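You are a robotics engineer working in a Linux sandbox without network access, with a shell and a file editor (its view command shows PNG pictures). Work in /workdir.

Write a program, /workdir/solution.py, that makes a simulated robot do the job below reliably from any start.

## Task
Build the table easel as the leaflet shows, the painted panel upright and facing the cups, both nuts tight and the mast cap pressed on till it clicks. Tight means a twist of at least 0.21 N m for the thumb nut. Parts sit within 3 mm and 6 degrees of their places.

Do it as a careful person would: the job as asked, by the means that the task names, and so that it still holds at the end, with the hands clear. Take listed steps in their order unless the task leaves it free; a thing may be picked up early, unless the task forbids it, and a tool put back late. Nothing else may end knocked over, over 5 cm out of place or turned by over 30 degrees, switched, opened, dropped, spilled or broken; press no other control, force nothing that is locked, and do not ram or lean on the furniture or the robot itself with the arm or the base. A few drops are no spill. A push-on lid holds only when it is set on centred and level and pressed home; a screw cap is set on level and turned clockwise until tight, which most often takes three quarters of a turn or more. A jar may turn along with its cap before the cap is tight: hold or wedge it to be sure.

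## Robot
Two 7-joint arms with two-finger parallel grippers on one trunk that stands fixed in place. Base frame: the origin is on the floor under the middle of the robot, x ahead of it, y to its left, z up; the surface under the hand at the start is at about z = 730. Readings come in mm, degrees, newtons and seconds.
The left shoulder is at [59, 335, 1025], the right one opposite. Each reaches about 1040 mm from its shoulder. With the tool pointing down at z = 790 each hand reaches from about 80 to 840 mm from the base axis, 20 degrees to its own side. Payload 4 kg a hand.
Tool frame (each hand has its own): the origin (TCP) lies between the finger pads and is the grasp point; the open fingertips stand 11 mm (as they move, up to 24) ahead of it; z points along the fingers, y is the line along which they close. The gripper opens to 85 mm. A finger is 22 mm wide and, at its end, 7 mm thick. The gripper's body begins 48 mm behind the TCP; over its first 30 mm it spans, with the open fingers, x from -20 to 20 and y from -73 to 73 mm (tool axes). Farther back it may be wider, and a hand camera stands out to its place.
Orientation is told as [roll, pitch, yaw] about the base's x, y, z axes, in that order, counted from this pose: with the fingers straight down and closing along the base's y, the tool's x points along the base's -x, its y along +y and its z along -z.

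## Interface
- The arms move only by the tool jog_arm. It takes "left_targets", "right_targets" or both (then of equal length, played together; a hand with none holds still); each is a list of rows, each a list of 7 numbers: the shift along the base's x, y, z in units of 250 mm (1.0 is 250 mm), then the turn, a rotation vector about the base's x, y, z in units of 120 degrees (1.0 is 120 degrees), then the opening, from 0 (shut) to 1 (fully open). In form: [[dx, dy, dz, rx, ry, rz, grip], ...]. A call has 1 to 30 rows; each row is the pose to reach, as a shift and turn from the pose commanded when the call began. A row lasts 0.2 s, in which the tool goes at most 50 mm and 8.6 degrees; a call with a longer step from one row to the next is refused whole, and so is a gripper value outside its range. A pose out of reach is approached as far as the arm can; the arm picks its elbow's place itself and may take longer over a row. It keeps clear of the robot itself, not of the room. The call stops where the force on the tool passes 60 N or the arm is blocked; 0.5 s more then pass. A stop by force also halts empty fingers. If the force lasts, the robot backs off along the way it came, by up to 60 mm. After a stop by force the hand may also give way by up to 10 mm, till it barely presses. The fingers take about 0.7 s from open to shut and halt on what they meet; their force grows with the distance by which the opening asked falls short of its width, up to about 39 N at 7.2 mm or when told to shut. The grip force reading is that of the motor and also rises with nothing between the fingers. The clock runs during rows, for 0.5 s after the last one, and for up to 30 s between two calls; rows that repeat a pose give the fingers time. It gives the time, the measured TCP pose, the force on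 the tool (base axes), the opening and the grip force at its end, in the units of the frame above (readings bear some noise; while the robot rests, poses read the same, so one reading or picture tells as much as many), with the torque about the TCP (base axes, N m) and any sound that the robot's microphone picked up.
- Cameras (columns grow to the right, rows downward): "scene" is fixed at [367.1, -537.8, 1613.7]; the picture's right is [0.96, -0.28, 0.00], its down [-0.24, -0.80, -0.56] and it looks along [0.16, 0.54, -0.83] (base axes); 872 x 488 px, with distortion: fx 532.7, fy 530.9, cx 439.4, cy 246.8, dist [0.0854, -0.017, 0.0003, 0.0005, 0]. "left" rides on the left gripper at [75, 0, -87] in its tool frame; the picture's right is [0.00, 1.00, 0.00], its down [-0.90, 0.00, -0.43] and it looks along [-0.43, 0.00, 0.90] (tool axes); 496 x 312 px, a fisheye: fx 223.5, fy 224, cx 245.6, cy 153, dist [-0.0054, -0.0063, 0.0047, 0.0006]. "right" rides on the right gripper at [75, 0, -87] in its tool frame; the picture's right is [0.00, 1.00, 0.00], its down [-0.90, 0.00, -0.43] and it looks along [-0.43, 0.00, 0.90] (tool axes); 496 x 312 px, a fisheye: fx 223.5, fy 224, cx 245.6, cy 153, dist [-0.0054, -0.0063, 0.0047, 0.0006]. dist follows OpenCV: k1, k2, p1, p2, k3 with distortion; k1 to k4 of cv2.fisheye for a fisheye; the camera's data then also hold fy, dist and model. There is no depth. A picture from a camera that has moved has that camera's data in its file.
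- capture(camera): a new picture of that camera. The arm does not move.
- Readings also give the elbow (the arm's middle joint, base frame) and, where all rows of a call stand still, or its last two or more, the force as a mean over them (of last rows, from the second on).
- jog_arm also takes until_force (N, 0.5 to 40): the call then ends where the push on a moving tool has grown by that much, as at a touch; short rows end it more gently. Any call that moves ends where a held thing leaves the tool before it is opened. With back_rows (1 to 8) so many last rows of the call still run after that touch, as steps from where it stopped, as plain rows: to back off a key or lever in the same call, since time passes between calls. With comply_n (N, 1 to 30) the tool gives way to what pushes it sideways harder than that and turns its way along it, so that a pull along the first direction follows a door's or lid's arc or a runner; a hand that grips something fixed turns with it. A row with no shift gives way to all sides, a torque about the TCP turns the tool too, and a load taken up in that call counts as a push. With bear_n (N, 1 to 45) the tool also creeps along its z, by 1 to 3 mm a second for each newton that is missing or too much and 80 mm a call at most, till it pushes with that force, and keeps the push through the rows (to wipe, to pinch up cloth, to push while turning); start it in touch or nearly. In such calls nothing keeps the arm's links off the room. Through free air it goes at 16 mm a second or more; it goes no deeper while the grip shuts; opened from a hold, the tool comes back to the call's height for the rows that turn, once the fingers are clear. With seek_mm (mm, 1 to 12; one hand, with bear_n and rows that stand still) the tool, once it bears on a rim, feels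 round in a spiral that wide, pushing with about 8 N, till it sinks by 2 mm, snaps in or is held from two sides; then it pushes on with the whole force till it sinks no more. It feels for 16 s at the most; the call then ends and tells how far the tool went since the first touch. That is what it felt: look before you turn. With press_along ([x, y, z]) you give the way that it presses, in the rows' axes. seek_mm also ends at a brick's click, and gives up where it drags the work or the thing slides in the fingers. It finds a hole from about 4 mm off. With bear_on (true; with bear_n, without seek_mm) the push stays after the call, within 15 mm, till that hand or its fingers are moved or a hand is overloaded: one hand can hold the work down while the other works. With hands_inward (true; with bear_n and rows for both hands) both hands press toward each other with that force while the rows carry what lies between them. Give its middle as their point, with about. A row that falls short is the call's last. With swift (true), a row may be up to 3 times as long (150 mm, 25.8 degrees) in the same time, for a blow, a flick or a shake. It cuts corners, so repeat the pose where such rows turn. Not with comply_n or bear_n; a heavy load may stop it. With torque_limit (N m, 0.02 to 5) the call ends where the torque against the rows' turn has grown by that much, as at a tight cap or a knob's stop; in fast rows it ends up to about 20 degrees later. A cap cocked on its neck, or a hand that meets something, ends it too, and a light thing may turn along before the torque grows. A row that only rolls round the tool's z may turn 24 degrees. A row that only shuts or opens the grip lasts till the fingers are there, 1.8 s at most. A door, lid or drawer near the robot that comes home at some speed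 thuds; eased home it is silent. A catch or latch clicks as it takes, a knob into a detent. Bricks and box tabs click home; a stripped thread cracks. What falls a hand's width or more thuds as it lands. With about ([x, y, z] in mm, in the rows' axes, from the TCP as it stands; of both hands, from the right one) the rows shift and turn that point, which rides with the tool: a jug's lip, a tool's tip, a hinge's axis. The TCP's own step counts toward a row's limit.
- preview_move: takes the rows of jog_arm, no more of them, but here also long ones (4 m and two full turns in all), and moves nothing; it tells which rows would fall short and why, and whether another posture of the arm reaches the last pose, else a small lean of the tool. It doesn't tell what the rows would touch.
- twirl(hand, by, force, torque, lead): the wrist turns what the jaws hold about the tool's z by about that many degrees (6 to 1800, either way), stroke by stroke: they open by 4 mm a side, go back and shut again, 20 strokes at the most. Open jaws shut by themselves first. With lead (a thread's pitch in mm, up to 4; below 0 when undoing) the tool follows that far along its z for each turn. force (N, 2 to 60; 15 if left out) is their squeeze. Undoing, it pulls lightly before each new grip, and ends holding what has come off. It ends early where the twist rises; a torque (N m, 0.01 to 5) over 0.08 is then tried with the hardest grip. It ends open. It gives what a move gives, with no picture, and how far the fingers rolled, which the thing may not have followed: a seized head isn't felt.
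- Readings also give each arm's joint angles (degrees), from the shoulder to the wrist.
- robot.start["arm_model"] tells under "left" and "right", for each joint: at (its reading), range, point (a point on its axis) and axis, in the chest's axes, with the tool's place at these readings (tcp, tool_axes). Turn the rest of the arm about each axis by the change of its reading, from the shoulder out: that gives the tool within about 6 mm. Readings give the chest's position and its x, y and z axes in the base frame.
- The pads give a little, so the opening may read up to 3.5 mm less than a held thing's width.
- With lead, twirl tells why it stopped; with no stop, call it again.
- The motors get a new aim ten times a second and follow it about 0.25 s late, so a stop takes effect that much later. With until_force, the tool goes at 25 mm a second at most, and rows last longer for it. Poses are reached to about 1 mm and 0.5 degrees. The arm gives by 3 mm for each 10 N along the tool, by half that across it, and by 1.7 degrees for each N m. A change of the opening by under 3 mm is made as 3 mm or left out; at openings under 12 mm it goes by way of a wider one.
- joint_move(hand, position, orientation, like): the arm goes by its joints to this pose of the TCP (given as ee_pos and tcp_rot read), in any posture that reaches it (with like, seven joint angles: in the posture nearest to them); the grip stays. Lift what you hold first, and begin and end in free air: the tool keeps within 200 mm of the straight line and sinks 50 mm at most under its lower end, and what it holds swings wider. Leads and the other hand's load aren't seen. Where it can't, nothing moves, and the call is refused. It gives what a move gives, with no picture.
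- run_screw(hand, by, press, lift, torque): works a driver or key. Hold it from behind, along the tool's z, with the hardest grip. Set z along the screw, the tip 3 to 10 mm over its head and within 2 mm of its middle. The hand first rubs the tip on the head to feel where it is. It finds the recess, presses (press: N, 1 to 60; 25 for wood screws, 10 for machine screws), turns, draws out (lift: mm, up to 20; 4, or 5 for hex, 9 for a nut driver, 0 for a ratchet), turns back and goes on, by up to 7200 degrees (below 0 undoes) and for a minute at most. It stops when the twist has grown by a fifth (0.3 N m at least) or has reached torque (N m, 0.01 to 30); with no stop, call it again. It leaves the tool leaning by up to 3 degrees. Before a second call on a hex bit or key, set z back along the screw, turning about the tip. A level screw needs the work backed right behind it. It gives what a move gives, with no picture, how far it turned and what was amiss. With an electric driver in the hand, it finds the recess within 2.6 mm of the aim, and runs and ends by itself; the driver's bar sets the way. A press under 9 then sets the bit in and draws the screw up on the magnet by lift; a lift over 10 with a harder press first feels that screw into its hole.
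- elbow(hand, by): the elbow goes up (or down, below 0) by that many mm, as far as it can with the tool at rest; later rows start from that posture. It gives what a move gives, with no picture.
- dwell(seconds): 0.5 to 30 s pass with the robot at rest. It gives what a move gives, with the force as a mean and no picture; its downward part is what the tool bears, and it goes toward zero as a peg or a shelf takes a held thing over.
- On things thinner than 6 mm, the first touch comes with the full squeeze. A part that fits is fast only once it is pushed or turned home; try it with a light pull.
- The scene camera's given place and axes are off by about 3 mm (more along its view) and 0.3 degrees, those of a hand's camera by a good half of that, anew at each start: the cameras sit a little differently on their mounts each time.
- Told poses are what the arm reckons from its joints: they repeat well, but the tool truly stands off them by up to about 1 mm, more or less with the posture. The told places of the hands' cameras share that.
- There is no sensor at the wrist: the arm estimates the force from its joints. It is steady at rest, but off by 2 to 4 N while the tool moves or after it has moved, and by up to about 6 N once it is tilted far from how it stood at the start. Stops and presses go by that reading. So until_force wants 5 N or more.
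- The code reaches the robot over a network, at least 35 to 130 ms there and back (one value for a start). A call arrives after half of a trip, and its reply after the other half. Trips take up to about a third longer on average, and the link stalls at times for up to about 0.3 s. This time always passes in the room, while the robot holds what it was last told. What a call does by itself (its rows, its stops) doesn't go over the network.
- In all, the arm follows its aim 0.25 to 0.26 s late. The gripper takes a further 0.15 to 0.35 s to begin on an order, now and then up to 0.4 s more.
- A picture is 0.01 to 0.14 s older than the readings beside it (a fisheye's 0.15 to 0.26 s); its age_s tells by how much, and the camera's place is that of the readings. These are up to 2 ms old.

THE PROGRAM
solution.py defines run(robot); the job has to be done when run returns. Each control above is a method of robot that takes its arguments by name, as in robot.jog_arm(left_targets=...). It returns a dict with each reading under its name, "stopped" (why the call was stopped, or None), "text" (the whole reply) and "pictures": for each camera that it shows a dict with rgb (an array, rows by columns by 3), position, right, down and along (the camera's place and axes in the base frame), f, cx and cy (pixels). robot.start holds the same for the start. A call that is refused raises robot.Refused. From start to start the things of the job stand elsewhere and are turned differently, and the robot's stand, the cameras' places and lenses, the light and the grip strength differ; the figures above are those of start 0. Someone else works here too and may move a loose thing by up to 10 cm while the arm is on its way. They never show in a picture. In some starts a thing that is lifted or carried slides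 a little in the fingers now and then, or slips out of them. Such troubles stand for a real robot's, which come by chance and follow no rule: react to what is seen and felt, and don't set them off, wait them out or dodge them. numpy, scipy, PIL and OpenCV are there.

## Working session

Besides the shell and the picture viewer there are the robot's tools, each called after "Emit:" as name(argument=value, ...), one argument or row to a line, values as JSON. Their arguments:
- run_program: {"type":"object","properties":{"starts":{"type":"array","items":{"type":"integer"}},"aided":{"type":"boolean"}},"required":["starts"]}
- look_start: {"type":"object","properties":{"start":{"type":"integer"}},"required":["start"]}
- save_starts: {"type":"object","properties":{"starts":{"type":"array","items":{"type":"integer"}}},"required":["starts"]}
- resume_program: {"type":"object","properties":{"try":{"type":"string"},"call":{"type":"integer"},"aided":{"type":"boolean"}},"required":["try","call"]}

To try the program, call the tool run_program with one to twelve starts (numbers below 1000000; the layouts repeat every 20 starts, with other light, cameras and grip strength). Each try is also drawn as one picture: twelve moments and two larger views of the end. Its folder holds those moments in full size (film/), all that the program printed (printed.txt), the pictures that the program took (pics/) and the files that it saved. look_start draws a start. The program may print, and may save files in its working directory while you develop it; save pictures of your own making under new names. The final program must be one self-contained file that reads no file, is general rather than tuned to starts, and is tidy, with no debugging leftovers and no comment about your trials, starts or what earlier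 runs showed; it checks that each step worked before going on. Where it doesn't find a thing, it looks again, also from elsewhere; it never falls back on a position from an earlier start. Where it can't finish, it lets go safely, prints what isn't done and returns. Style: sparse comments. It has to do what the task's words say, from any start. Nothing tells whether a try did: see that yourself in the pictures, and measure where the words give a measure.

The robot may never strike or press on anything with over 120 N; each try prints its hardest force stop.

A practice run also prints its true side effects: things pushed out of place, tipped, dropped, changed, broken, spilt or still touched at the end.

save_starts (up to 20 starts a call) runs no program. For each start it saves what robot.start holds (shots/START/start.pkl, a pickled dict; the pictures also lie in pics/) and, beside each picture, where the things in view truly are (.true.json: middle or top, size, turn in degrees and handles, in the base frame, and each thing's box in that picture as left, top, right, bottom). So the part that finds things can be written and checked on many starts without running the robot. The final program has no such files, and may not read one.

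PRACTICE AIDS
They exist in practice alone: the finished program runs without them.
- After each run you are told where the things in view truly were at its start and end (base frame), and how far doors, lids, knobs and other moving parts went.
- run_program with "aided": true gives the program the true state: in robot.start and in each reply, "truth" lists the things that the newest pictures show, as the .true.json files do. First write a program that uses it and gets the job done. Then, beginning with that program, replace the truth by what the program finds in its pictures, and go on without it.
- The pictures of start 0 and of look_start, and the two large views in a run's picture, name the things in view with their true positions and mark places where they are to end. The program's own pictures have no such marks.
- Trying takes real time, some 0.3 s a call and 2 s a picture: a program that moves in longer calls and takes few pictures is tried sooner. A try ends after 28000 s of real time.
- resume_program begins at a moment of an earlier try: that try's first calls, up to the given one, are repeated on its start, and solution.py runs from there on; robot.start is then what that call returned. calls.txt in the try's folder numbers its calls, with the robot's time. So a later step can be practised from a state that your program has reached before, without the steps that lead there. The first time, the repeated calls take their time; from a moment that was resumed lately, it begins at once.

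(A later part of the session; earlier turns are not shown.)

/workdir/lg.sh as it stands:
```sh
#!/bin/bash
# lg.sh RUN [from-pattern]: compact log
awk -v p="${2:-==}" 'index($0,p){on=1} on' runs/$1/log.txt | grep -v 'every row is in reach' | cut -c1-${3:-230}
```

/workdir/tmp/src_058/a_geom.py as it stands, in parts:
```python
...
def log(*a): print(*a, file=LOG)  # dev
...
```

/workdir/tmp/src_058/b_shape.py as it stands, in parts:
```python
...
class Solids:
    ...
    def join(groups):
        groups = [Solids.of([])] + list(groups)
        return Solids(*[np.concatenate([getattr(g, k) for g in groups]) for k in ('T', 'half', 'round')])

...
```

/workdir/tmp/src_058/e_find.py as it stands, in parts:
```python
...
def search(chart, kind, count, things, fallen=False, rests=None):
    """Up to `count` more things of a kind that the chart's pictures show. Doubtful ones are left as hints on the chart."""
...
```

Emit:
run_program(
  starts=[152,153,154,155,156,157,158,159,160,161,162,163],
)

```text
start 152: the program ran to its end; ended at 1765 s after 973 calls; force stops 0; side effects: easel finial on the floor; picture: runs/058_start152/film.png
truly, at the start (base frame, mm): easel upright middle [502.0, 240.0, 752.0], turned -90.0 degrees; thick washer middle [365.0, -135.0, 752.0], turned -90.0 degrees; white water cup middle [480.0, -338.0, 759.0], turned 59.0 degrees; easel upright middle [502.0, 296.0, 752.0], turned -90.0 degrees; thick washer middle [365.0, -185.0, 752.0], turned -90.0 degrees; white water cup middle [654.0, -212.0, 759.0], turned -149.0 degrees; dark peg middle [453.0, -125.0, 750.0], turned -90.0 degrees; dark peg middle [453.0, -177.0, 750.0], turned -90.0 degrees; dark peg middle [437.0, -229.0, 750.0], turned -90.0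 degrees; grooved ledge middle [325.0, 79.0, 757.0], turned 80.0 degrees; easel cross rail middle [490.0, 360.0, 753.0], turned 0.0 degrees; short mast middle [412.0, 427.0, 749.0], turned -90.0 degrees; painted panel middle [599.0, -245.0, 817.0], turned -90.0 degrees; panel clamp middle [518.0, 427.0, 753.0], turned -90.0 degrees; thumb nut middle [418.0, -52.0, 749.0], turned -6.0 degrees; thumb nut middle [501.0, -234.0, 749.0], turned 148.0 degrees
truly, at the end (base frame, mm): easel upright middle [560.0, -35.0, 850.0], turned -92.0 degrees; thick washer middle [560.0, -36.0, 938.0], turned -79.0 degrees; white water cup middle [480.0, -338.0, 759.0], turned 59.0 degrees; easel upright middle [560.0, 145.0, 850.0], turned -92.0 degrees; white water cup middle [654.0, -212.0, 759.0], turned -149.0 degrees; dark peg middle [567.0, 53.0, 927.0], turned -90.0 degrees; grooved ledge middle [553.0, 55.0, 818.0], turned -90.0 degrees; easel cross rail middle [560.0, 54.0, 925.0], turned -90.0 degrees; short mast middle [561.0, 53.0, 959.0], turned -90.0 degrees; painted panel middle [537.0, 52.0, 888.0], turned -90.0 degrees; panel clamp middle [549.0, 52.0, 964.0], turned -90.0 degrees; thumb nut middle [560.0, -35.0, 947.0], turned -20.0 degrees; thumb nut middle [560.0, 145.0, 947.0], turned 133.0 degrees
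Not done: the cap was not found; still to fit: cap, cup

start 153: the program ran to its end; ended at 339 s after 202 calls; force stops 0; side effects: none; picture: runs/058_start153/film.png
truly, at the start (base frame, mm): easel upright middle [602.0, 290.0, 752.0], turned -90.0 degrees; thick washer middle [465.0, -85.0, 752.0], turned -90.0 degrees; white water cup middle [570.0, -321.0, 759.0], turned 31.0 degrees; easel upright middle [602.0, 346.0, 752.0], turned -90.0 degrees; thick washer middle [465.0, -135.0, 752.0], turned -90.0 degrees; white water cup middle [688.0, -85.0, 759.0], turned 178.0 degrees; dark peg middle [553.0, -75.0, 750.0], turned -90.0 degrees; dark peg middle [553.0, -127.0, 750.0], turned -90.0 degrees; dark peg middle [537.0, -179.0, 750.0], turned -90.0 degrees; grooved ledge middle [480.0, 139.0, 757.0], turned 97.0 degrees; easel cross rail middle [658.0, 432.0, 753.0], turned 4.0 degrees; short mast middle [512.0, 477.0, 749.0], turned -90.0 degrees; painted panel middle [698.0, -195.0, 817.0], turned -90.0 degrees; panel clamp middle [706.0, 536.0, 744.0], turned 176.0 degrees; thumb nut middle [507.0, -311.0, 749.0], turned 72.0 degrees; thumb nut middle [428.0, -267.0, 749.0], turned 116.0 degrees
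truly, at the end (base frame, mm): easel upright middle [659.0, 14.0, 850.0], turned -90.0 degrees; thick washer middle [465.0, -85.0, 752.0], turned -90.0 degrees; white water cup middle [570.0, -321.0, 759.0], turned 31.0 degrees; easel upright middle [659.0, 195.0, 850.0], turned -90.0 degrees; thick washer middle [465.0, -135.0, 752.0], turned -90.0 degrees; white water cup middle [688.0, -85.0, 759.0], turned 178.0 degrees; dark peg middle [657.0, 196.0, 799.0], turned -90.0 degrees; dark peg middle [537.0, -180.0, 750.0], turned -93.0 degrees; grooved ledge middle [652.0, 105.0, 818.0], turned -90.0 degrees; easel cross rail middle [660.0, 102.0, 952.0], turned -90.0 degrees; short mast middle [510.0, 477.0, 749.0], turned -89.0 degrees; painted panel middle [696.0, -195.0, 817.0], turned -90.0 degrees; panel clamp middle [704.0, 536.0, 744.0], turned 174.0 degrees; thumb nut middle [507.0, -311.0, 749.0], turned 72.0 degrees; thumb nut middle [428.0, -267.0, 749.0], turned 116.0 degrees; mast cap middle [557.0, 588.0, 741.0], turned 160.0 degrees
Not done: there is no way to take the rail; still to fit: rail, washer, nut, mast, peg, panel, clamp, cap, cup

start 154: the program ran to its end; ended at 1125 s after 581 calls; force stops 0; side effects: none; picture: runs/058_start154/film.png
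truly, at the start (base frame, mm): easel upright middle [652.0, 190.0, 752.0], turned -90.0 degrees; thick washer middle [515.0, -185.0, 752.0], turned -90.0 degrees; white water cup middle [608.0, -441.0, 753.0], turned 86.0 degrees; easel upright middle [652.0, 246.0, 752.0], turned -90.0 degrees; thick washer middle [515.0, -235.0, 752.0], turned -90.0 degrees; white water cup middle [842.0, -274.0, 747.0], turned 164.0 degrees; dark peg middle [603.0, -175.0, 750.0], turned -90.0 degrees; dark peg middle [603.0, -227.0, 750.0], turned -90.0 degrees; dark peg middle [587.0, -279.0, 750.0], turned -90.0 degrees; grooved ledge middle [485.0, 17.0, 757.0], turned -92.0 degrees; easel cross rail middle [544.0, 339.0, 753.0], turned 179.0 degrees; short mast middle [562.0, 377.0, 749.0], turned -90.0 degrees; painted panel middle [748.0, -295.0, 817.0], turned -90.0 degrees; panel clamp middle [761.0, 448.0, 743.0], turned -11.0 degrees; thumb nut middle [690.0, -270.0, 749.0], turned 146.0 degrees; thumb nut middle [466.0, -432.0, 740.0], turned 106.0 degrees
truly, at the end (base frame, mm): easel upright middle [674.0, -84.0, 850.0], turned -92.0 degrees; thick washer middle [674.0, -83.0, 938.0], turned -99.0 degrees; white water cup middle [594.0, 41.0, 777.0], turned 131.0 degrees; easel upright middle [673.0, 96.0, 850.0], turned -92.0 degrees; white water cup middle [594.0, -31.0, 777.0], turned 180.0 degrees; dark peg middle [679.0, 6.0, 926.0], turned -88.0 degrees; grooved ledge middle [667.0, 6.0, 818.0], turned -90.0 degrees; easel cross rail middle [674.0, 5.0, 925.0], turned 91.0 degrees; short mast middle [674.0, 5.0, 958.0], turned -89.0 degrees; painted panel middle [650.0, 6.0, 888.0], turned -90.0 degrees; panel clamp middle [662.0, 5.0, 965.0], turned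 -89.0 degrees; thumb nut middle [674.0, -84.0, 947.0], turned 141.0 degrees; thumb nut middle [673.0, 96.0, 947.0], turned -96.0 degrees; mast cap middle [674.0, 5.0, 1003.0], turned -7.0 degrees

start 155: the program ran to its end; ended at 1129 s after 593 calls; force stops 0; side effects: none; picture: runs/058_start155/film.png
truly, at the start (base frame, mm): easel upright middle [552.0, 240.0, 752.0], turned -90.0 degrees; thick washer middle [415.0, -135.0, 752.0], turned -90.0 degrees; white water cup middle [524.0, -357.0, 759.0], turned 96.0 degrees; easel upright middle [552.0, 296.0, 752.0], turned -90.0 degrees; thick washer middle [415.0, -185.0, 752.0], turned -90.0 degrees; white water cup middle [606.0, -277.0, 759.0], turned -83.0 degrees; dark peg middle [503.0, -125.0, 750.0], turned -90.0 degrees; dark peg middle [503.0, -177.0, 750.0], turned -90.0 degrees; dark peg middle [487.0, -229.0, 750.0], turned -90.0 degrees; grooved ledge middle [425.0, 91.0, 757.0], turned -74.0 degrees; easel cross rail middle [540.0, 360.0, 753.0], turned 0.0 degrees; short mast middle [462.0, 427.0, 749.0], turned -90.0 degrees; painted panel middle [649.0, -245.0, 817.0], turned -90.0 degrees; panel clamp middle [549.0, 499.0, 745.0], turned 94.0 degrees; thumb nut middle [366.0, -357.0, 742.0], turned -107.0 degrees; thumb nut middle [457.0, -340.0, 749.0], turned 25.0 degrees
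truly, at the end (base frame, mm): easel upright middle [611.0, -35.0, 850.0], turned -92.0 degrees; white water cup middle [531.0, 91.0, 777.0], turned 110.0 degrees; easel upright middle [611.0, 145.0, 850.0], turned -92.0 degrees; thick washer middle [611.0, 144.0, 938.0], turned -82.0 degrees; white water cup middle [531.0, 19.0, 777.0], turned -68.0 degrees; grooved ledge middle [604.0, 55.0, 818.0], turned -90.0 degrees; easel cross rail middle [611.0, 55.0, 925.0], turned -90.0 degrees; short mast middle [611.0, 55.0, 958.0], turned -90.0 degrees; painted panel middle [588.0, 55.0, 888.0], turned -90.0 degrees; panel clamp middle [599.0, 55.0, 964.0], turned -90.0 degrees; thumb nut middle [611.0, 144.0, 947.0], turned 154.0 degrees; thumb nut middle [611.0, -35.0, 947.0], turned 18.0 degrees; mast cap middle [612.0, 55.0, 1003.0], turned -130.0 degrees

start 156: the program ran to its end; ended at 1376 s after 713 calls; force stops 0; side effects: none; picture: runs/058_start156/film.png
truly, at the start (base frame, mm): easel upright middle [652.0, 290.0, 752.0], turned -90.0 degrees; thick washer middle [515.0, -85.0, 752.0], turned -90.0 degrees; white water cup middle [569.0, -315.0, 759.0], turned 162.0 degrees; easel upright middle [652.0, 346.0, 752.0], turned -90.0 degrees; thick washer middle [515.0, -135.0, 752.0], turned -90.0 degrees; white water cup middle [846.0, -65.0, 749.0], turned -87.0 degrees; dark peg middle [603.0, -75.0, 750.0], turned -90.0 degrees; dark peg middle [603.0, -127.0, 750.0], turned -90.0 degrees; dark peg middle [587.0, -179.0, 750.0], turned -90.0 degrees; grooved ledge middle [498.0, 121.0, 757.0], turned -70.0 degrees; easel cross rail middle [640.0, 410.0, 753.0], turned 0.0 degrees; short mast middle [562.0, 477.0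, 749.0], turned -90.0 degrees; painted panel middle [749.0, -195.0, 817.0], turned -90.0 degrees; panel clamp middle [686.0, 492.0, 753.0], turned 83.0 degrees; thumb nut middle [500.0, -179.0, 749.0], turned 31.0 degrees; thumb nut middle [659.0, -238.0, 749.0], turned 131.0 degrees
truly, at the end (base frame, mm): easel upright middle [694.0, 16.0, 850.0], turned -92.0 degrees; white water cup middle [614.0, 141.0, 777.0], turned 178.0 degrees; easel upright middle [693.0, 196.0, 850.0], turned -92.0 degrees; thick washer middle [693.0, 196.0, 938.0], turned -70.0 degrees; white water cup middle [614.0, 69.0, 777.0], turned -63.0 degrees; grooved ledge middle [686.0, 106.0, 818.0], turned -90.0 degrees; easel cross rail middle [693.0, 106.0, 925.0], turned -90.0 degrees; short mast middle [694.0, 106.0, 958.0], turned -90.0 degrees; painted panel middle [670.0, 105.0, 888.0], turned -90.0 degrees; panel clamp middle [681.0, 106.0, 964.0], turned -90.0 degrees; thumb nut middle [693.0, 196.0, 947.0], turned 53.0 degrees; mast cap middle [695.0, 106.0, 1003.0], turned 94.0 degrees

start 157: the program ran to its end; ended at 1243 s after 683 calls; force stops 0; side effects: none; picture: runs/058_start157/film.png
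truly, at the start (base frame, mm): easel upright middle [602.0, 290.0, 752.0], turned -90.0 degrees; thick washer middle [465.0, -85.0, 752.0], turned -90.0 degrees; white water cup middle [523.0, -246.0, 759.0], turned -15.0 degrees; easel upright middle [602.0, 346.0, 752.0], turned -90.0 degrees; thick washer middle [465.0, -135.0, 752.0], turned -90.0 degrees; white water cup middle [776.0, -224.0, 747.0], turned 142.0 degrees; dark peg middle [553.0, -75.0, 750.0], turned -90.0 degrees; dark peg middle [553.0, -127.0, 750.0], turned -90.0 degrees; dark peg middle [537.0, -179.0, 750.0], turned -90.0 degrees; grooved ledge middle [475.0, 105.0, 757.0], turned -90.0 degrees; easel cross rail middle [590.0, 410.0, 753.0], turned 0.0 degrees; short mast middle [512.0, 477.0, 749.0], turned -90.0 degrees; painted panel middle [698.0, -195.0, 817.0], turned -90.0 degrees; panel clamp middle [437.0, 533.0, 744.0], turned -96.0 degrees; thumb nut middle [454.0, -315.0, 749.0], turned -164.0 degrees; thumb nut middle [636.0, -142.0, 749.0], turned -121.0 degrees
truly, at the end (base frame, mm): easel upright middle [661.0, 15.0, 850.0], turned -92.0 degrees; thick washer middle [660.0, 15.0, 938.0], turned -80.0 degrees; white water cup middle [581.0, 69.0, 777.0], turned 0.0 degrees; easel upright middle [662.0, 195.0, 850.0], turned -93.0 degrees; thick washer middle [662.0, 195.0, 938.0], turned -84.0 degrees; white water cup middle [581.0, 142.0, 777.0], turned 168.0 degrees; dark peg middle [667.0, 106.0, 927.0], turned -90.0 degrees; grooved ledge middle [654.0, 105.0, 818.0], turned -90.0 degrees; easel cross rail middle [660.0, 105.0, 925.0], turned -90.0 degrees; short mast middle [661.0, 105.0, 958.0], turned -90.0 degrees; painted panel middle [637.0, 107.0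, 888.0], turned -90.0 degrees; panel clamp middle [648.0, 106.0, 964.0], turned -90.0 degrees; thumb nut middle [662.0, 195.0, 947.0], turned -174.0 degrees; thumb nut middle [661.0, 15.0, 947.0], turned -134.0 degrees; mast cap middle [661.0, 105.0, 1003.0], turned 155.0 degrees

start 158: the program ran to its end; ended at 1310 s after 673 calls; force stops 0; side effects: none; picture: runs/058_start158/film.png
truly, at the start (base frame, mm): easel upright middle [552.0, 290.0, 752.0], turned -90.0 degrees; thick washer middle [415.0, -85.0, 752.0], turned -90.0 degrees; white water cup middle [392.0, -306.0, 759.0], turned 121.0 degrees; easel upright middle [552.0, 346.0, 752.0], turned -90.0 degrees; thick washer middle [415.0, -135.0, 752.0], turned -90.0 degrees; white water cup middle [726.0, -149.0, 747.0], turned 36.0 degrees; dark peg middle [503.0, -75.0, 750.0], turned -90.0 degrees; dark peg middle [503.0, -127.0, 750.0], turned -90.0 degrees; dark peg middle [487.0, -179.0, 750.0], turned -90.0 degrees; grooved ledge middle [425.0, 105.0, 757.0], turned -90.0 degrees; easel cross rail middle [565.0, 407.0, 753.0], turned 9.0 degrees; short mast middle [462.0, 477.0, 749.0], turned -90.0 degrees; painted panel middle [648.0, -195.0, 817.0], turned -90.0 degrees; panel clamp middle [404.0, 375.0, 749.0], turned 76.0 degrees; thumb nut middle [366.0, -117.0, 742.0], turned -17.0 degrees; thumb nut middle [568.0, -221.0, 749.0], turned 94.0 degrees
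truly, at the end (base frame, mm): easel upright middle [610.0, 15.0, 850.0], turned -93.0 degrees; white water cup middle [531.0, 141.0, 777.0], turned 150.0 degrees; easel upright middle [611.0, 195.0, 850.0], turned -93.0 degrees; white water cup middle [531.0, 69.0, 777.0], turned 52.0 degrees; dark peg middle [616.0, 104.0, 927.0], turned -91.0 degrees; grooved ledge middle [604.0, 105.0, 818.0], turned -90.0 degrees; easel cross rail middle [610.0, 105.0, 925.0], turned -90.0 degrees; short mast middle [610.0, 104.0, 958.0], turned -90.0 degrees; painted panel middle [587.0, 104.0, 888.0], turned -90.0 degrees; panel clamp middle [598.0, 105.0, 965.0], turned -90.0 degrees; thumb nut middle [611.0, 195.0, 947.0], turned 12.0 degrees; thumb nut middle [610.0, 15.0, 947.0], turned 96.0 degrees; mast cap middle [611.0, 104.0, 1003.0], turned 17.0 degrees

start 159: the program ran to its end; ended at 1221 s after 642 calls; force stops 0; side effects: none; picture: runs/058_start159/film.png
truly, at the start (base frame, mm): easel upright middle [502.0, 340.0, 752.0], turned -90.0 degrees; thick washer middle [365.0, -35.0, 752.0], turned -90.0 degrees; white water cup middle [401.0, -260.0, 759.0], turned -88.0 degrees; easel upright middle [502.0, 396.0, 752.0], turned -90.0 degrees; thick washer middle [365.0, -85.0, 752.0], turned -90.0 degrees; white water cup middle [649.0, -12.0, 759.0], turned 177.0 degrees; dark peg middle [453.0, -25.0, 750.0], turned -90.0 degrees; dark peg middle [453.0, -77.0, 750.0], turned -90.0 degrees; dark peg middle [437.0, -129.0, 750.0], turned -90.0 degrees; grooved ledge middle [318.0, 146.0, 756.0], turned 81.0 degrees; easel cross rail middle [438.0, 458.0, 753.0], turned 2.0 degrees; short mast middle [412.0, 527.0,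 749.0], turned -90.0 degrees; painted panel middle [598.0, -145.0, 817.0], turned -90.0 degrees; panel clamp middle [630.0, 574.0, 749.0], turned -50.0 degrees; thumb nut middle [536.0, -211.0, 749.0], turned 10.0 degrees; thumb nut middle [502.0, -287.0, 744.0], turned 180.0 degrees
truly, at the end (base frame, mm): easel upright middle [564.0, 66.0, 850.0], turned -91.0 degrees; thick washer middle [564.0, 66.0, 938.0], turned -101.0 degrees; white water cup middle [481.0, 189.0, 777.0], turned -73.0 degrees; easel upright middle [559.0, 246.0, 850.0], turned -91.0 degrees; white water cup middle [482.0, 117.0, 777.0], turned 173.0 degrees; dark peg middle [567.0, 156.0, 927.0], turned -89.0 degrees; grooved ledge middle [554.0, 155.0, 818.0], turned -89.0 degrees; easel cross rail middle [561.0, 155.0, 925.0], turned -88.0 degrees; short mast middle [562.0, 155.0, 958.0], turned -88.0 degrees; painted panel middle [538.0, 154.0, 888.0], turned -88.0 degrees; panel clamp middle [550.0, 155.0, 964.0], turned -88.0 degrees; thumb nut middle [564.0, 66.0, 947.0], turned 10.0 degrees; thumb nut middle [559.0, 246.0, 947.0], turned -149.0 degrees; mast cap middle [563.0, 155.0, 1003.0], turned 69.0 degrees

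start 160: the program ran to its end; ended at 1338 s after 726 calls; force stops 0; side effects: none; picture: runs/058_start160/film.png
truly, at the start (base frame, mm): easel upright middle [602.0, 240.0, 752.0], turned -90.0 degrees; thick washer middle [465.0, -135.0, 752.0], turned -90.0 degrees; white water cup middle [576.0, -297.0, 759.0], turned 78.0 degrees; easel upright middle [602.0, 296.0, 752.0], turned -90.0 degrees; thick washer middle [465.0, -185.0, 752.0], turned -90.0 degrees; white water cup middle [789.0, -235.0, 747.0], turned -93.0 degrees; dark peg middle [553.0, -125.0, 750.0], turned -90.0 degrees; dark peg middle [553.0, -177.0, 750.0], turned -90.0 degrees; dark peg middle [537.0, -229.0, 750.0], turned -90.0 degrees; grooved ledge middle [474.0, 84.0, 757.0], turned -78.0 degrees; easel cross rail middle [590.0, 360.0, 753.0], turned 0.0 degrees; short mast middle [512.0, 427.0, 749.0], turned -90.0 degrees; painted panel middle [699.0, -245.0, 817.0], turned -90.0 degrees; panel clamp middle [618.0, 427.0, 753.0], turned -90.0 degrees; thumb nut middle [415.0, -254.0, 740.0], turned -131.0 degrees; thumb nut middle [510.0, -333.0, 749.0], turned 132.0 degrees
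truly, at the end (base frame, mm): easel upright middle [661.0, -35.0, 850.0], turned -92.0 degrees; thick washer middle [661.0, -35.0, 938.0], turned -79.0 degrees; white water cup middle [582.0, 18.0, 777.0], turned 93.0 degrees; easel upright middle [661.0, 145.0, 850.0], turned -92.0 degrees; thick washer middle [661.0, 145.0, 938.0], turned -71.0 degrees; white water cup middle [581.0, 90.0, 777.0], turned -62.0 degrees; dark peg middle [658.0, 146.0, 800.0], turned -92.0 degrees; dark peg middle [667.0, 55.0, 927.0], turned -93.0 degrees; grooved ledge middle [654.0, 55.0, 818.0], turned -90.0 degrees; easel cross rail middle [660.0, 54.0, 925.0], turned -90.0 degrees; short mast middle [661.0, 55.0, 958.0], turned -90.0 degrees; painted panel middle [637.0, 54.0, 888.0], turned -90.0 degrees; panel clamp middle [649.0, 55.0, 964.0], turned -90.0 degrees; thumb nut middle [661.0, 145.0, 947.0], turned -149.0 degrees; thumb nut middle [661.0, -35.0, 947.0], turned 140.0 degrees; mast cap middle [662.0, 55.0, 1003.0], turned -37.0 degrees

start 161: the program ran to its end; ended at 1122 s after 599 calls; force stops 0; side effects: none; picture: runs/058_start161/film.png
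truly, at the start (base frame, mm): easel upright middle [552.0, 240.0, 752.0], turned -90.0 degrees; thick washer middle [415.0, -135.0, 752.0], turned -90.0 degrees; white water cup middle [559.0, -340.0, 759.0], turned 136.0 degrees; easel upright middle [552.0, 296.0, 752.0], turned -90.0 degrees; thick washer middle [415.0, -185.0, 752.0], turned -90.0 degrees; white water cup middle [651.0, -141.0, 759.0], turned 17.0 degrees; dark peg middle [503.0, -125.0, 750.0], turned -90.0 degrees; dark peg middle [503.0, -177.0, 750.0], turned -90.0 degrees; dark peg middle [487.0, -229.0, 750.0], turned -90.0 degrees; grooved ledge middle [425.0, 55.0, 757.0], turned -90.0 degrees; easel cross rail middle [540.0, 360.0, 753.0], turned 0.0 degrees; short mast middle [462.0, 427.0, 749.0], turned -90.0 degrees; painted panel middle [648.0, -245.0, 817.0], turned -90.0 degrees; panel clamp middle [612.0, 495.0, 746.0], turned 111.0 degrees; thumb nut middle [454.0, -384.0, 742.0], turned -116.0 degrees; thumb nut middle [505.0, -270.0, 749.0], turned -13.0 degrees
truly, at the end (base frame, mm): easel upright middle [612.0, -35.0, 850.0], turned -92.0 degrees; white water cup middle [531.0, 90.0, 777.0], turned 152.0 degrees; easel upright middle [610.0, 145.0, 850.0], turned -92.0 degrees; thick washer middle [611.0, 145.0, 938.0], turned -74.0 degrees; white water cup middle [531.0, 18.0, 777.0], turned 32.0 degrees; grooved ledge middle [604.0, 55.0, 818.0], turned -90.0 degrees; easel cross rail middle [611.0, 55.0, 925.0], turned -89.0 degrees; short mast middle [612.0, 54.0, 958.0], turned -89.0 degrees; painted panel middle [588.0, 56.0, 888.0], turned -90.0 degrees; panel clamp middle [600.0, 54.0, 964.0], turned -89.0 degrees; thumb nut middle [610.0, 145.0, 947.0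], turned 2.0 degrees; thumb nut middle [611.0, -35.0, 947.0], turned -13.0 degrees; mast cap middle [613.0, 54.0, 1003.0], turned -135.0 degrees

start 162: the program ran to its end; ended at 1312 s after 686 calls; force stops 0; side effects: none; picture: runs/058_start162/film.png
truly, at the start (base frame, mm): easel upright middle [552.0, 340.0, 752.0], turned -90.0 degrees; thick washer middle [415.0, -35.0, 752.0], turned -90.0 degrees; white water cup middle [443.0, -240.0, 759.0], turned -175.0 degrees; easel upright middle [552.0, 396.0, 752.0], turned -90.0 degrees; thick washer middle [415.0, -85.0, 752.0], turned -90.0 degrees; white water cup middle [745.0, 255.0, 749.0], turned -94.0 degrees; dark peg middle [503.0, -25.0, 750.0], turned -90.0 degrees; dark peg middle [503.0, -77.0, 750.0], turned -90.0 degrees; dark peg middle [487.0, -129.0, 750.0], turned -90.0 degrees; grooved ledge middle [425.0, 155.0, 757.0], turned -90.0 degrees; easel cross rail middle [466.0, 600.0, 746.0], turned 0.0 degrees; short mast middle [462.0, 527.0, 749.0], turned -90.0 degrees; painted panel middle [648.0, -145.0, 817.0], turned -90.0 degrees; panel clamp middle [557.0, 497.0, 753.0], turned -38.0 degrees; thumb nut middle [547.0, -150.0, 749.0], turned 75.0 degrees; thumb nut middle [384.0, -209.0, 749.0], turned 111.0 degrees
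truly, at the end (base frame, mm): easel upright middle [612.0, 65.0, 850.0], turned -92.0 degrees; white water cup middle [532.0, 118.0, 777.0], turned -160.0 degrees; easel upright middle [611.0, 245.0, 850.0], turned -92.0 degrees; white water cup middle [532.0, 190.0, 777.0], turned 104.0 degrees; dark peg middle [617.0, 154.0, 927.0], turned -90.0 degrees; grooved ledge middle [605.0, 155.0, 818.0], turned -90.0 degrees; easel cross rail middle [611.0, 155.0, 925.0], turned -90.0 degrees; short mast middle [611.0, 155.0, 958.0], turned -90.0 degrees; painted panel middle [588.0, 155.0, 888.0], turned -90.0 degrees; panel clamp middle [599.0, 154.0, 964.0], turned -90.0 degrees; thumb nut middle [612.0, 66.0, 947.0], turned 77.0 degrees; thumb nut middle [611.0, 245.0, 947.0], turned 130.0 degrees; mast cap middle [612.0, 155.0, 1003.0], turned -121.0 degrees

start 163: the program ran to its end; ended at 1182 s after 630 calls; force stops 0; side effects: none; picture: runs/058_start163/film.png
truly, at the start (base frame, mm): easel upright middle [502.0, 340.0, 752.0], turned -90.0 degrees; thick washer middle [365.0, -35.0, 752.0], turned -90.0 degrees; white water cup middle [471.0, -177.0, 759.0], turned 151.0 degrees; easel upright middle [502.0, 396.0, 752.0], turned -90.0 degrees; thick washer middle [365.0, -85.0, 752.0], turned -90.0 degrees; white water cup middle [545.0, -133.0, 759.0], turned 109.0 degrees; dark peg middle [453.0, -25.0, 750.0], turned -90.0 degrees; dark peg middle [453.0, -77.0, 750.0], turned -90.0 degrees; dark peg middle [437.0, -129.0, 750.0], turned -90.0 degrees; grooved ledge middle [375.0, 155.0, 757.0], turned -90.0 degrees; easel cross rail middle [490.0, 460.0, 753.0], turned 0.0 degrees; short mast middle [412.0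, 527.0, 749.0], turned -90.0 degrees; painted panel middle [598.0, -145.0, 817.0], turned -90.0 degrees; panel clamp middle [556.0, 603.0, 743.0], turned 11.0 degrees; thumb nut middle [506.0, -236.0, 749.0], turned 112.0 degrees; thumb nut middle [326.0, -106.0, 749.0], turned 88.0 degrees
truly, at the end (base frame, mm): easel upright middle [551.0, 67.0, 850.0], turned -95.0 degrees; thick washer middle [551.0, 67.0, 938.0], turned -102.0 degrees; white water cup middle [477.0, 197.0, 777.0], turned 164.0 degrees; easel upright middle [560.0, 246.0, 850.0], turned -95.0 degrees; thick washer middle [559.0, 246.0, 938.0], turned -86.0 degrees; white water cup middle [474.0, 124.0, 777.0], turned 106.0 degrees; dark peg middle [563.0, 156.0, 927.0], turned -93.0 degrees; grooved ledge middle [548.0, 157.0, 818.0], turned -93.0 degrees; easel cross rail middle [555.0, 156.0, 925.0], turned -93.0 degrees; short mast middle [555.0, 156.0, 958.0], turned -92.0 degrees; painted panel middle [536.0, 158.0, 888.0], turned -93.0 degrees; panel clamp middle [543.0, 156.0, 965.0], turned -93.0 degrees; thumb nut middle [560.0, 246.0, 947.0], turned 129.0 degrees; thumb nut middle [551.0, 67.0, 947.0], turned 62.0 degrees; mast cap middle [555.0, 156.0, 1003.0], turned -134.0 degrees
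```

```bash
cd /workdir; bash lg.sh 058_start153 "('rail'" 170 | grep -v "travel\|miss \|^ *File\|^    " | head -30; echo; bash lg.sh 058_start152 "('cap'" 140 | grep -v "travel\|miss \|caught\|^ *File\|^    \|unwound\| sight " | head -70
```

```text
== ('rail', 0) t=222.8 cpu=55 mem=174
226 inspect #[44] rail m0.77
plan ('rail', 0) left w26 [ 0.  0. 11.] c5.2 (z[ 0.3  0.  -1. ] x[-1.  -0.1 -0.3] s525) (z[-0.  -0.3 -1. ] x[ 0.   1.  -0.3] s656) [40 40]
230 take #[45] rail m0.91 [ 0.3  0.2  0.  -0.1  0.   0. ]
   grip 25.8 26 [ 0.01  0.69 -0.6  -0.02  0.17  0.08] [ 0.11  0.59 -0.5 ]
   slip? 0.58 0.21 [-0.1 -3.   1.8  0.4 -0.2 -0. ]
246 sight #[47] rail m0.54 upright m0.00 upright m0.00 hold [-0.1 -0.1 -0.2 -0.   0.5  0. ] site [-0.8  0.1  0.   0.   0.   0.2]
   slip? 0.79 0.40 [-0.  -2.9  1.5  0.1 -0.1 -0. ]
248 sight #[48] rail m0.57 upright m0.00 upright m0.30 hold [0.2 0.  0.1 0.  0.2 0. ] site [ 0.1  0.2 -0.   0.   0.   0.1]
   caught 1.5 [0.3 0.9 4.4]
   caught 1.4 [ 0.1 -0.4  3.6]
   slip? 0.88 0.47 [-0.  -3.   1.6  0.  -0.1  0. ]
257 sight #[49] rail m0.58 upright m0.00 upright m0.40 hold [ 0.  0.  0. -0.  0. -0.] site [ 0.2 -0.1  0.   0.   0.   0.1]
   caught 1.4 [ 0.8 -0.5  4. ]
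   home True left 26.0 off [-0.4  0.7  0. ] [ 1.3 -0.1  2.3] [-0.14  0.4   0.01]
   home True left 26.1 off [0.8 0.3 0. ] [1.3 1.1 0.9] [-0.45  0.48  0.05]
   shown base 352 879
270 done #[50] rail m0.02 [0. 0. 0. 0. 0. 0.]
   shown base 683 1370
   moved rail -114 -39 785 1 [ 0.6 -0.1  0.1 -0.1 -0.3  0.6]
273 again #[51] rail m0.19 0.12843386581430988
284 again #[52] rail m0.17 0.15370982557950316
rail (0.61, 0.68, 629, 113, 787, 36, True) (0.31, 0.61, 597, 99, 785, 42, False) (0.2, 0.62, 609, 113, 773, 44, False)
289 recover #[53, 54] rail m0.65
   unwound left [ 10.  22.  53.  77. 163. -89. -19.] [-43.  20. -28.  75.   9.  87. 136.] 14.7s (0.2999999999999545, 0.14142134726637196)
315 inspect #[55, 56] rail m0.50
324 inspect #[55, 56, 57] rail m0.29
   unwound left [-65.  46. -96.  74.  48. 106. 102.] [-44.  20. -29.  75.   9.  88. 136.] 3.7s (0.5916079783099712, 0.28284264067846715)
   unwound right [-63.  30. -67.  75.  28.  92. 120.] [-44.  20. -29.  75.  10.  88. 136.] 2.5s (0.866025403784478, 0.3001162312325829)
EXC Traceback (most recent call last):

== ('cap', 0) t=997.4 cpu=136 mem=179
1009 inspect #[110, 111] cap m0.62
plan ('cap', 0) left w21 [ 0.  0. 10.] c13.3 (z[-0.1 -0.3 -1. ] x[-0.1  1.  -0.3] s629) (z[-0.5 -0.8 -0.3] x[-0.1 -0.2  1. ] s661) [35 35]
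1019 take #[112] cap m0.59 [-0.1 -0.1  0.1 -0.  -0.   0. ]
   grip 21.1 21 [ 0.58  0.31  1.26 -0.18 -0.15  0.09] [0.28 0.61 0.26]
   heard thud
   STOP stopped in row 13 (left hand): the held thing left the tool; the commanded pose is now the measured one []
cap (0.64, 0.93, 696, 408, 740, 90, True) (0.62, 0.65, 695, 401, 748, 178, False) (0.61, 0.55, 696, 411, 743, 22, False)
1036 recover #[114, 115] cap m0.64
1044 inspect #[116, 117] cap m0.45
1052 inspect #[116, 117, 118] cap m0.66
restage cap left w21 [0. 0. 7.] c13.8 (z[ 0.6  0.6 -0.5] x[0.4 0.3 0.9] s461) (z[ 0.5 -0.  -0.9] x[-0.9  0.  -0.5] s369) [35 35]
1073 take #[119] cap m0.69 [-0.5 -1.  -0.1  0.   0.   0. ]
   grip 21.1 21 [-0.65 -0.34  0.21 -0.    0.11  0.08] [-0.65 -0.34  0.21]
   heard thud
   STOP stopped in row 17 (left hand): the held thing left the tool; the commanded pose is now the measured one []
cap
cap
cap
cap
cap
cap
cap (0.56, 0.66, 299, 229, 740, 90, True) (0.63, 0.5, 305, 232, 741, 148, False) (0.36, 0.65, 277, 120, 740, 89, False)
1110 recover #[121, 122, 123, 124, 125, 126] cap m0.00
1124 inspect #[127, 128] cap m0.35
1130 inspect #[127, 128, 129] cap m0.40
plan ('cap', 0) right w21 [0. 0. 7.] c18.2 (z[ 0.6  0.3 -0.8] x[-0.7 -0.2 -0.6] s463) (z[-0.2  0.8 -0.6] x[-0.2  0.6  0.8] s612) [35 35]
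1142 take #[130] cap m0.59 [-0.9 -0.7 -0.3  0.  -0.  -0.1]
   grip 21.8 21 [ 0.04  0.   -0.1  -0.31  0.1  -0.15] [ 0.14  0.   -0.1 ]
misfit
   slip? 0.44 0.45 [-1.  -0.5  0.7  2.  -4.3 -0.9]
1283 stage #[141] cap m0.38
   risen 0 [ 261.  206. 1170.] [  77.   18.  -14.   76. -138.  -69.  -79.]
1307 inspect #[142] cap m0.66
   moved panel 271 437 875 14 [ 1.8 -0.3  0.2 -0.3  0.6 -0.1]
1313 review #[143, 144] base m0.70 upright m0.52 upright m0.63 peg m0.00 peg m0.12 ledge m0.73 rail m0.66 washer m0.18 washer m0.00 nut m0.5
plan ('cap', 0) right w21 [0. 0. 7.] c18.0 (z[ 0.6  0.2 -0.8] x[-0.7 -0.4 -0.6] s504) (z[-0.1  0.5 -0.9] x[-0.2  0.8  0.5] s648) [35 35]
1326 take #[145] cap m0.39 [ 0.7 -0.4  0.1  0.   0.   0. ]
   grip 21.1 21 [-0.04  0.29 -0.16  0.23 -0.02  0.06] [ 0.26 -0.01 -0.16]
   slip? 0.44 0.37 [-1.3  4.5 -0.4 -1.5 -0.4  0. ]
   slip? 0.79 0.30 [-1.1  3.7 -0.3 -1.4 -0.4  0. ]
   slip? 0.73 0.30 [-1.1  3.7 -0.3 -1.5 -0.4  0. ]
   slip? 0.81 0.29 [-1.1  3.8 -0.5 -1.5 -0.4  0. ]
   slip? 0.73 0.33 [-1.   3.7 -0.3 -1.5 -0.4 -0. ]
   slip? 0.71 0.30 [-1.1  3.9 -0.4 -1.5 -0.4  0.1]
   slip? 0.71 0.27 [-1.   3.8 -0.1 -1.5 -0.4 -0.1]
   slip? 0.70 0.30 [-1.   3.9 -0.4 -1.5 -0.4  0.1]
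   slip? 0.70 0.29 [-1.1  3.8 -0.3 -1.5 -0.5 -0.1]
misfit
   slip? 0.56 0.22 [-1.1 -1.1 -3.7  0.8 -1.3  0.2]
1462 stage #[156] cap m0.27
1476 inspect #[157] cap m0.67
1481 review #[158, 159] base m0.76 upright m0.61 upright m0.70 peg m0.01 peg m0.00 ledge m0.72 rail m0.50 washer m0.00 washer m0.00 nut m0.5
plan ('cap', 0) right w21 [0. 0. 7.] c16.8 (z[ 0.5  0.3 -0.8] x[-0.7 -0.5 -0.6] s475) (z[-0.1  0.4 -0.9] x[-0.2  0.9  0.4] s659) [35 35]
1492 take #[160] cap m0.38 [ 0.3 -0.6 -0.   0.   0.   0. ]
   grip 21.5 21 [-0.56  0.27 -0.58  0.08  0.16  0.06] [-1.06  0.27 -1.08]
   slip? 0.38 0.16 [-1.2  4.6 -1.  -1.4 -0.4  0. ]
   slip? 0.35 0.13 [-1.2  4.7 -1.  -1.4 -0.4  0. ]
   slip? 0.53 0.14 [-1.4  4.7 -0.8 -1.4 -0.4  0. ]
   slip? 0.58 0.10 [-1.4  4.7 -1.  -1.4 -0.4  0. ]
   slip? 0.64 0.13 [-1.2  4.6 -1.1 -1.4 -0.4  0. ]
   slip? 0.64 0.14 [-1.5  4.3 -0.8 -1.4 -0.5  0. ]
   slip? 0.68 0.32 [-0.9  4.  -1.2 -1.4 -0.3 -0. ]
   slip? 0.73 0.43 [-1.2  3.8 -0.9 -1.4 -0.5 -0. ]
   slip? 0.64 0.43 [-0.6  3.8 -1.1 -1.4 -0.2 -0. ]
misfit
   slip? 0.63 0.31 [-1.1 -0.6 -3.9  0.8 -1.3 -0. ]
1637 stage #[171] cap m0.25
1650 inspect #[172] cap m0.69
1656 review #[173, 174] base m0.69 upright m0.57 upright m0.70 peg m0.00 peg m0.01 ledge m0.73 rail m0.53 washer m0.03 washer m0.00 nut m0.5
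```

```bash
cd /workdir && grep "faced\|nudged" runs/058_start1{54,55,56,57,58,59,60,61,62,63}/log.txt | cut -c10-150; grep -n "def meets" -B1 -A8 src/i_job.py | cut -c1-170; grep -n "def site" -A62 src/i_job.py | cut -d- -f2- | cut -c1-170
```

```text
start154/log.txt:1112 faced #[137] panel m0.74 ledge m0.76 [-2.18  0.43  0.86]
start155/log.txt:1103 faced #[129] panel m0.75 ledge m0.64 [-1.31 -0.89  0.76]
start156/log.txt:1318 faced #[145] panel m0.68 ledge m0.66 [-3.06 -0.62  0.88]
start156/log.txt:   nudged left 4.0 [2.9 1.  1.6] [-0.22  0.06 -0.13]
start156/log.txt:1352 faced #[147] panel m0.79 ledge m0.73 [-0.95 -0.67  0.78]
start157/log.txt:1218 faced #[135] panel m0.79 ledge m0.72 [-1.19  1.23  0.63]
start158/log.txt:1287 faced #[134] panel m0.79 ledge m0.75 [-1.91 -0.99  0.79]
start159/log.txt:1198 faced #[139] panel m0.80 ledge m0.82 [-1.06 -0.4   0.64]
start160/log.txt:1313 faced #[130] panel m0.78 ledge m0.78 [-1.48 -1.23  0.79]
start161/log.txt:1097 faced #[131] panel m0.80 ledge m0.71 [-0.86  0.67  0.52]
start162/log.txt:1292 faced #[148] panel m0.71 ledge m0.80 [-1.38  0.18  0.66]
start163/log.txt:1159 faced #[136] panel m0.64 ledge m0.66 [1.51 0.09 0.45]
63-
64:    def meets(self, thing):
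65-        """Whether a part is in line with its place, and close to it or in it."""
66-        return norm(cross(thing.T[:3, 3] - self.entry[:3, 3], self.way)) < 12 and self.depth(thing.T) > -self.lead - 30
67-
68-
69-class Builder(Rig):
70-    def site(self, kind, side):
71-        def on(thing, at, depth, R=LEVEL, **more):
72-            final = thing.T @ pose(at, R)
70:    def site(self, kind, side):
        def on(thing, at, depth, R=LEVEL, **more):
            final = thing.T @ pose(at, R)
            return Site(kind, final @ pose(Z * depth), final, [thing], **more)

        def across(height):
            a, b = (place(post.T, Z * height) for post in posts)
            return pose((a + b) / 2, swing(Y, (b - a) * [1, 1, 0]))

        posts = [self.fitted.get(('upright', s)) for s in SIDES]
        post, ledge, rail, mast = (self.fitted.get(key) for key in (('upright', side), ('ledge', 0), ('rail', 0), ('mast', 0)))
        if kind == 'upright':
            return on(self.base, (0, side * POST, 0), 20)
        if kind == 'peg':
            return on(post, (-10, 0, 32), -30, LYING) if side else on(rail, (13, 0, 13.2), -30, LYING.T, rest=14)
        if kind == 'ledge':
            return Site(kind, across(146), across(35.5), posts, 38)
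        if kind == 'rail':
            return Site(kind, across(184), across(146), posts)
        if kind in ('washer', 'nut'):
            guides = [post, rail] + [self.fitted.get(('washer', side))] * (kind == 'nut')
            return Site(kind, *[pose(place(post.T, Z * z)) for z in (184, 171 if kind == 'washer' else 179)], guides)
        if kind == 'mast':
            return on(rail, (0, 0, 22), 21)
        if kind == 'panel':
            return on(ledge, (-21.5, 0, 10), 10, lead=10)
        if kind == 'clamp':
            return on(mast, (0, 0, 28), 28, lead=9)
        if kind == 'cap':
            return on(mast, (0, 0, 56), 9)
        # A cup's bottom has play; only its wall, which begins higher up, fits closely.
        return on(self.base, (-80, side * 36, -8), 4, lead=4)

    def loose(self, kind):
        return [t for t in self.things if t.kind == kind and t not in self.fitted.values()]

    # ------------------------------------------------------------ keeping track

    def follow_easel(self, views, guides=()):
        """Brings the easel, and then the parts that are to guide the next one, in line with the pictures. False if it is not there."""
        parts = [self.base, *self.fitted.values()]
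        poses, level = [part.T for part in parts], shifted(self.base.T, Z * (MAT + 26 - self.base.T[2, 3]))
        update(self.base, views, self.things, doubt((.7, .7, .3), (.01, .01, .2)), doubt((4., 4., .3), (.01, .01, 2.)), level, parts[1:])
        if not self.shown(parts, views[-1:]):
            for part, T in zip(parts, poses):
                part.T = T
            return False
        for thing in sorted(guides, key=lambda t: t.kind == 'upright'):
            R, step = thing.T[:3, :3], next((k for k, t in self.fitted.items() if t is thing), None)
            if thing.kind == 'upright':
                self.follow_post(step[1], views)
            elif thing.kind == 'mast':
                foot = R @ (-Z * 10 - thing.shape.middle)
                update(thing, views, self.things, doubt((.6, .6, .25), (.6, .8, .6), R, foot),
                       doubt((1., 1., .3), (1., 1.2, 1.2), R, foot), self.site(*step).final)
            elif thing.kind == 'peg':
                update(thing, views, self.things, doubt((.4, .4, 1.), .5, R), doubt((.4, .4, 8.), 2., R),
                       self.site(*step).final, jumps=[thing.T @ pose(Z * -d) for d in (5, 10, 15)])
            elif thing.kind == 'panel':
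                self.follow_lean(thing, views, self.things)
            elif step:
                update(thing, views, self.things, doubt((.8, .8, .25), (.25, .25, .4)), doubt((2.5, 2.5, .4), (.7, .7, 1.)))
        return True
```

```bash
cd /workdir && cat > st.py <<'P'
import glob,re,sys
kind=sys.argv[1]; rows=[]
for f in sorted(glob.glob('runs/0[2-9]*_start*/log.txt')):
    r=f.split('/')[1]
    if r[:3] not in ('028','030','037','040','054') and r[:3]<'058': continue
    on=False; out=[]
    for l in open(f):
        if l.startswith('=='): on=("'%s'"%kind) in l
        if not on: continue
        if l.startswith('plan'):
            z=re.findall(r'z\[([^\]]*)\]',l); s=re.findall(r' s(\d+)\)',l)
            out.append('%s(%s>%s s%s)'%('L' if ' left ' in l else 'R',z[0].split()[-1],z[1].split()[-1],s[1])); n=0
        elif 'caught' in l: out[-1]+='x'
        elif 'home True' in l: out[-1]+='h%.0f'%float(l.split()[3])
        elif 'misfit' in l: out[-1]+='M'
        elif 'thud' in l and out: out[-1]+='T'
    if out: rows.append(r[9:]+':'+' '.join(out))
print(len(rows),'|'.join(x for x in rows if re.search(sys.argv[2],x)))
P
python st.py rail 'h\d'; python st.py cap 'xx'; python st.py washer 'h\d'; cat nv.py | head -12; grep -n "def follow_load" -A34 src/i_job.py | cut -d- -f2- | cut -c1-190; grep -n "def put_back" -A26 src/i_job.py | cut -d- -f2- | cut -c1-170
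```

```text
72 153:L(-1.>-1. s656)xxxh26h26
67 110:L(-1.>-0.3 s393)xxxxxxxxxxxxxxxxxxxxMT L(-0.9>-0.7 s453) L(-0.9>-0.9 s478)xxxxxxxxxxxxxxxxxxxxM L(-0.9>-0.9 s631)xxxxxxxxxxxxxxxxxxxxM L(-1.>-1. s496)xxxxxxxxxxxMT L(-0.8>-0.6 s599)xxxxx|129:L(-1.>-1. s695)xx|136:L(-1.>-0.9 s639)xxxxxxxxxxxxxxxxxxxxM L(-1.>-1. s697)|152:L(-1.>-0.3 s661)TT R(-0.8>-0.6 s612)xxxxxxxxxxxxxxxxxxxxM R(-0.8>-0.9 s648)xxxxxxxxxxxxxxxxxxxxM R(-0.8>-0.9 s659)xxxxxxxxxxxxxxxxxxxxM L(-0.6>-1. s665)TT
69 
# helpers to replay the notes of a run
from dev import *
class N: pass
def notes(run):
    out=[]; M={}
    with open('/workdir/runs/%s/notes.pkl'%run,'rb') as f:
        while True:
            try: d=pickle.load(f)
            except EOFError: break
            focal,centre,bend,told,err,grey=d['cam']; m=Mount(); m.grey=grey
            pic=dict(rgb=cv2.imdecode(d['png'],1),f=focal[0],fy=focal[1],cx=centre[0],cy=centre[1],dist=bend,position=told[:3,3],right=told[:3,0],down=told[:3,1],along=told[:3,2])
            v=View(pic,d['tool'],d['width'],m); m.error=err; m.grey=v.grey=grey; v.truth=d['truth']; v.number=d['n']; v.tag=d['tag']; v.before=d.get('before')
204:    def follow_load(self, arm, view, slide=3., jolted=False):
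        """Measures how the part sits in the fingers. A jolt is likely to have turned it there."""
        thing, R = arm.thing, arm.at[:3, :3]
        pinch = place(arm.at, Z * (tip(arm.plan.grip.width) - 6))
        # The hand's own camera cannot tell how a peg or a washer tilts.
        tilt = 1. if thing.kind in ('peg', 'washer') else 7.
        near = doubt((.5, .2, .5), (.3, 3. if jolted else .6, .3), R, pinch - thing.middle)
        far = doubt((slide, .2, slide), (.4, tilt, .5), R, pinch - thing.middle)
        jumps = [turned(thing.T, R[:, 1] * a, pinch) for a in (-18, -8, 8, 18) if tilt > 1]
        jumps += [shifted(thing.T, R @ n[[0, 2, 1]]) for n in (*circle(4) * 5, *circle(8) * 9) if slide > 1]
        old, hold = arm.glimpse

        def credible(T):
            stayed, moved = (resemblance(thing.kind, old, old.tool @ hold, view, P) for P in (arm.at @ hold, T))
            log('   slip? %.2f %.2f' % (stayed, moved), offset(T, arm.at @ hold, thing.shape.middle).round(1))  # dev
            return stayed < max(.25, moved - .12) and thing.kind not in ('washer', 'panel')

        slipped = update(thing, [view], self.things, near, far, arm.at @ arm.seat, jumps=jumps, credible=credible)
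        arm.hold = inv(arm.at) @ thing.T
        arm.glimpse = view, arm.hold
        if slipped or jolted:
            arm.seat = arm.hold

    # ------------------------------------------------------------ taking and letting go

    def confirm(self, thing, view):
        """Makes sure that a thing is still there, and measures its place once more."""
        seen, others = Thing(thing.kind, thing.T), [t for t in self.things if t is not thing]
        tilt = .3 if levelled(thing, others) else 2.
        if thing.kind == 'panel':
            self.follow_lean(seen, [view], others)
        else:
            update(seen, [view], others, doubt((1., 1., .4), (tilt, tilt, 1.5)), doubt((4., 4., .4), (tilt, tilt, 6.)))
        if support(seen, [view], others)[1] > 40 and merit(seen, [view], others) < .33:
            self.note('not there', [view], [thing])  # dev
314:    def put_back(self, arm):
        """Sets the held part down where it came from or, failing that, on the open mat."""
        thing, arm.plan.gapes = arm.thing, [arm.plan.gapes[0]] * 2
        foot = np.r_[place(arm.source, thing.shape.middle)[:2], place(arm.source, thing.shape.hull)[:, 2].min()]
        spots = [foot] + [np.r_[place(T, thing.shape.middle)[:2], MAT] for T in self.stages(thing)[:5] if thing.kind != 'panel']
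        for final in (shifted(arm.source, spot - foot) for spot in spots):
            with contextlib.suppress(Blocked):
                self.set_down(arm, final)
            if not arm.thing:
                thing.fallen |= thing.kind in ROUND
                return
        raise Blocked(f'the {thing.kind} could not be set down')

    def clutter(self, thing):
        return Solids.join(t.shape.bulk.moved(t.T) for t in self.things if t not in (thing, self.mat))

    def stages(self, thing):
        """Poses on free spots of the mat in which a part may be easier to take, the likelier ones first."""
        spots = place(self.mat.T, grid((-135, 136), (-390, 391), 15, 0.).reshape(-1, 3))
        spots, solids = spots[place(inv(self.base.T), spots)[:, 0] < 0], self.clutter(thing)
        free = np.minimum(solids.distance(spots + Z * 5).min(1), solids.distance(spots + Z * 100).min(1) - 40)
        spots, free = spots[free > 25], free[free > 25]
        spots = spots[np.argsort(np.abs(spots[:, 1]) / 4 + np.abs(spots[:, 0] - 480) / 3 - np.minimum(free, 70) * 3)]
        rests = [usual_rest(thing.kind)]
        if thing.T[2, :3] @ rests[0][2] < .6:
            rests += [LYING] if thing.kind in ROUND else [rot((X if thing.kind == 'clamp' else Y) * s * 90) for s in SIDES]
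        hull, options = spread(thing.shape.hull, 60), []
```

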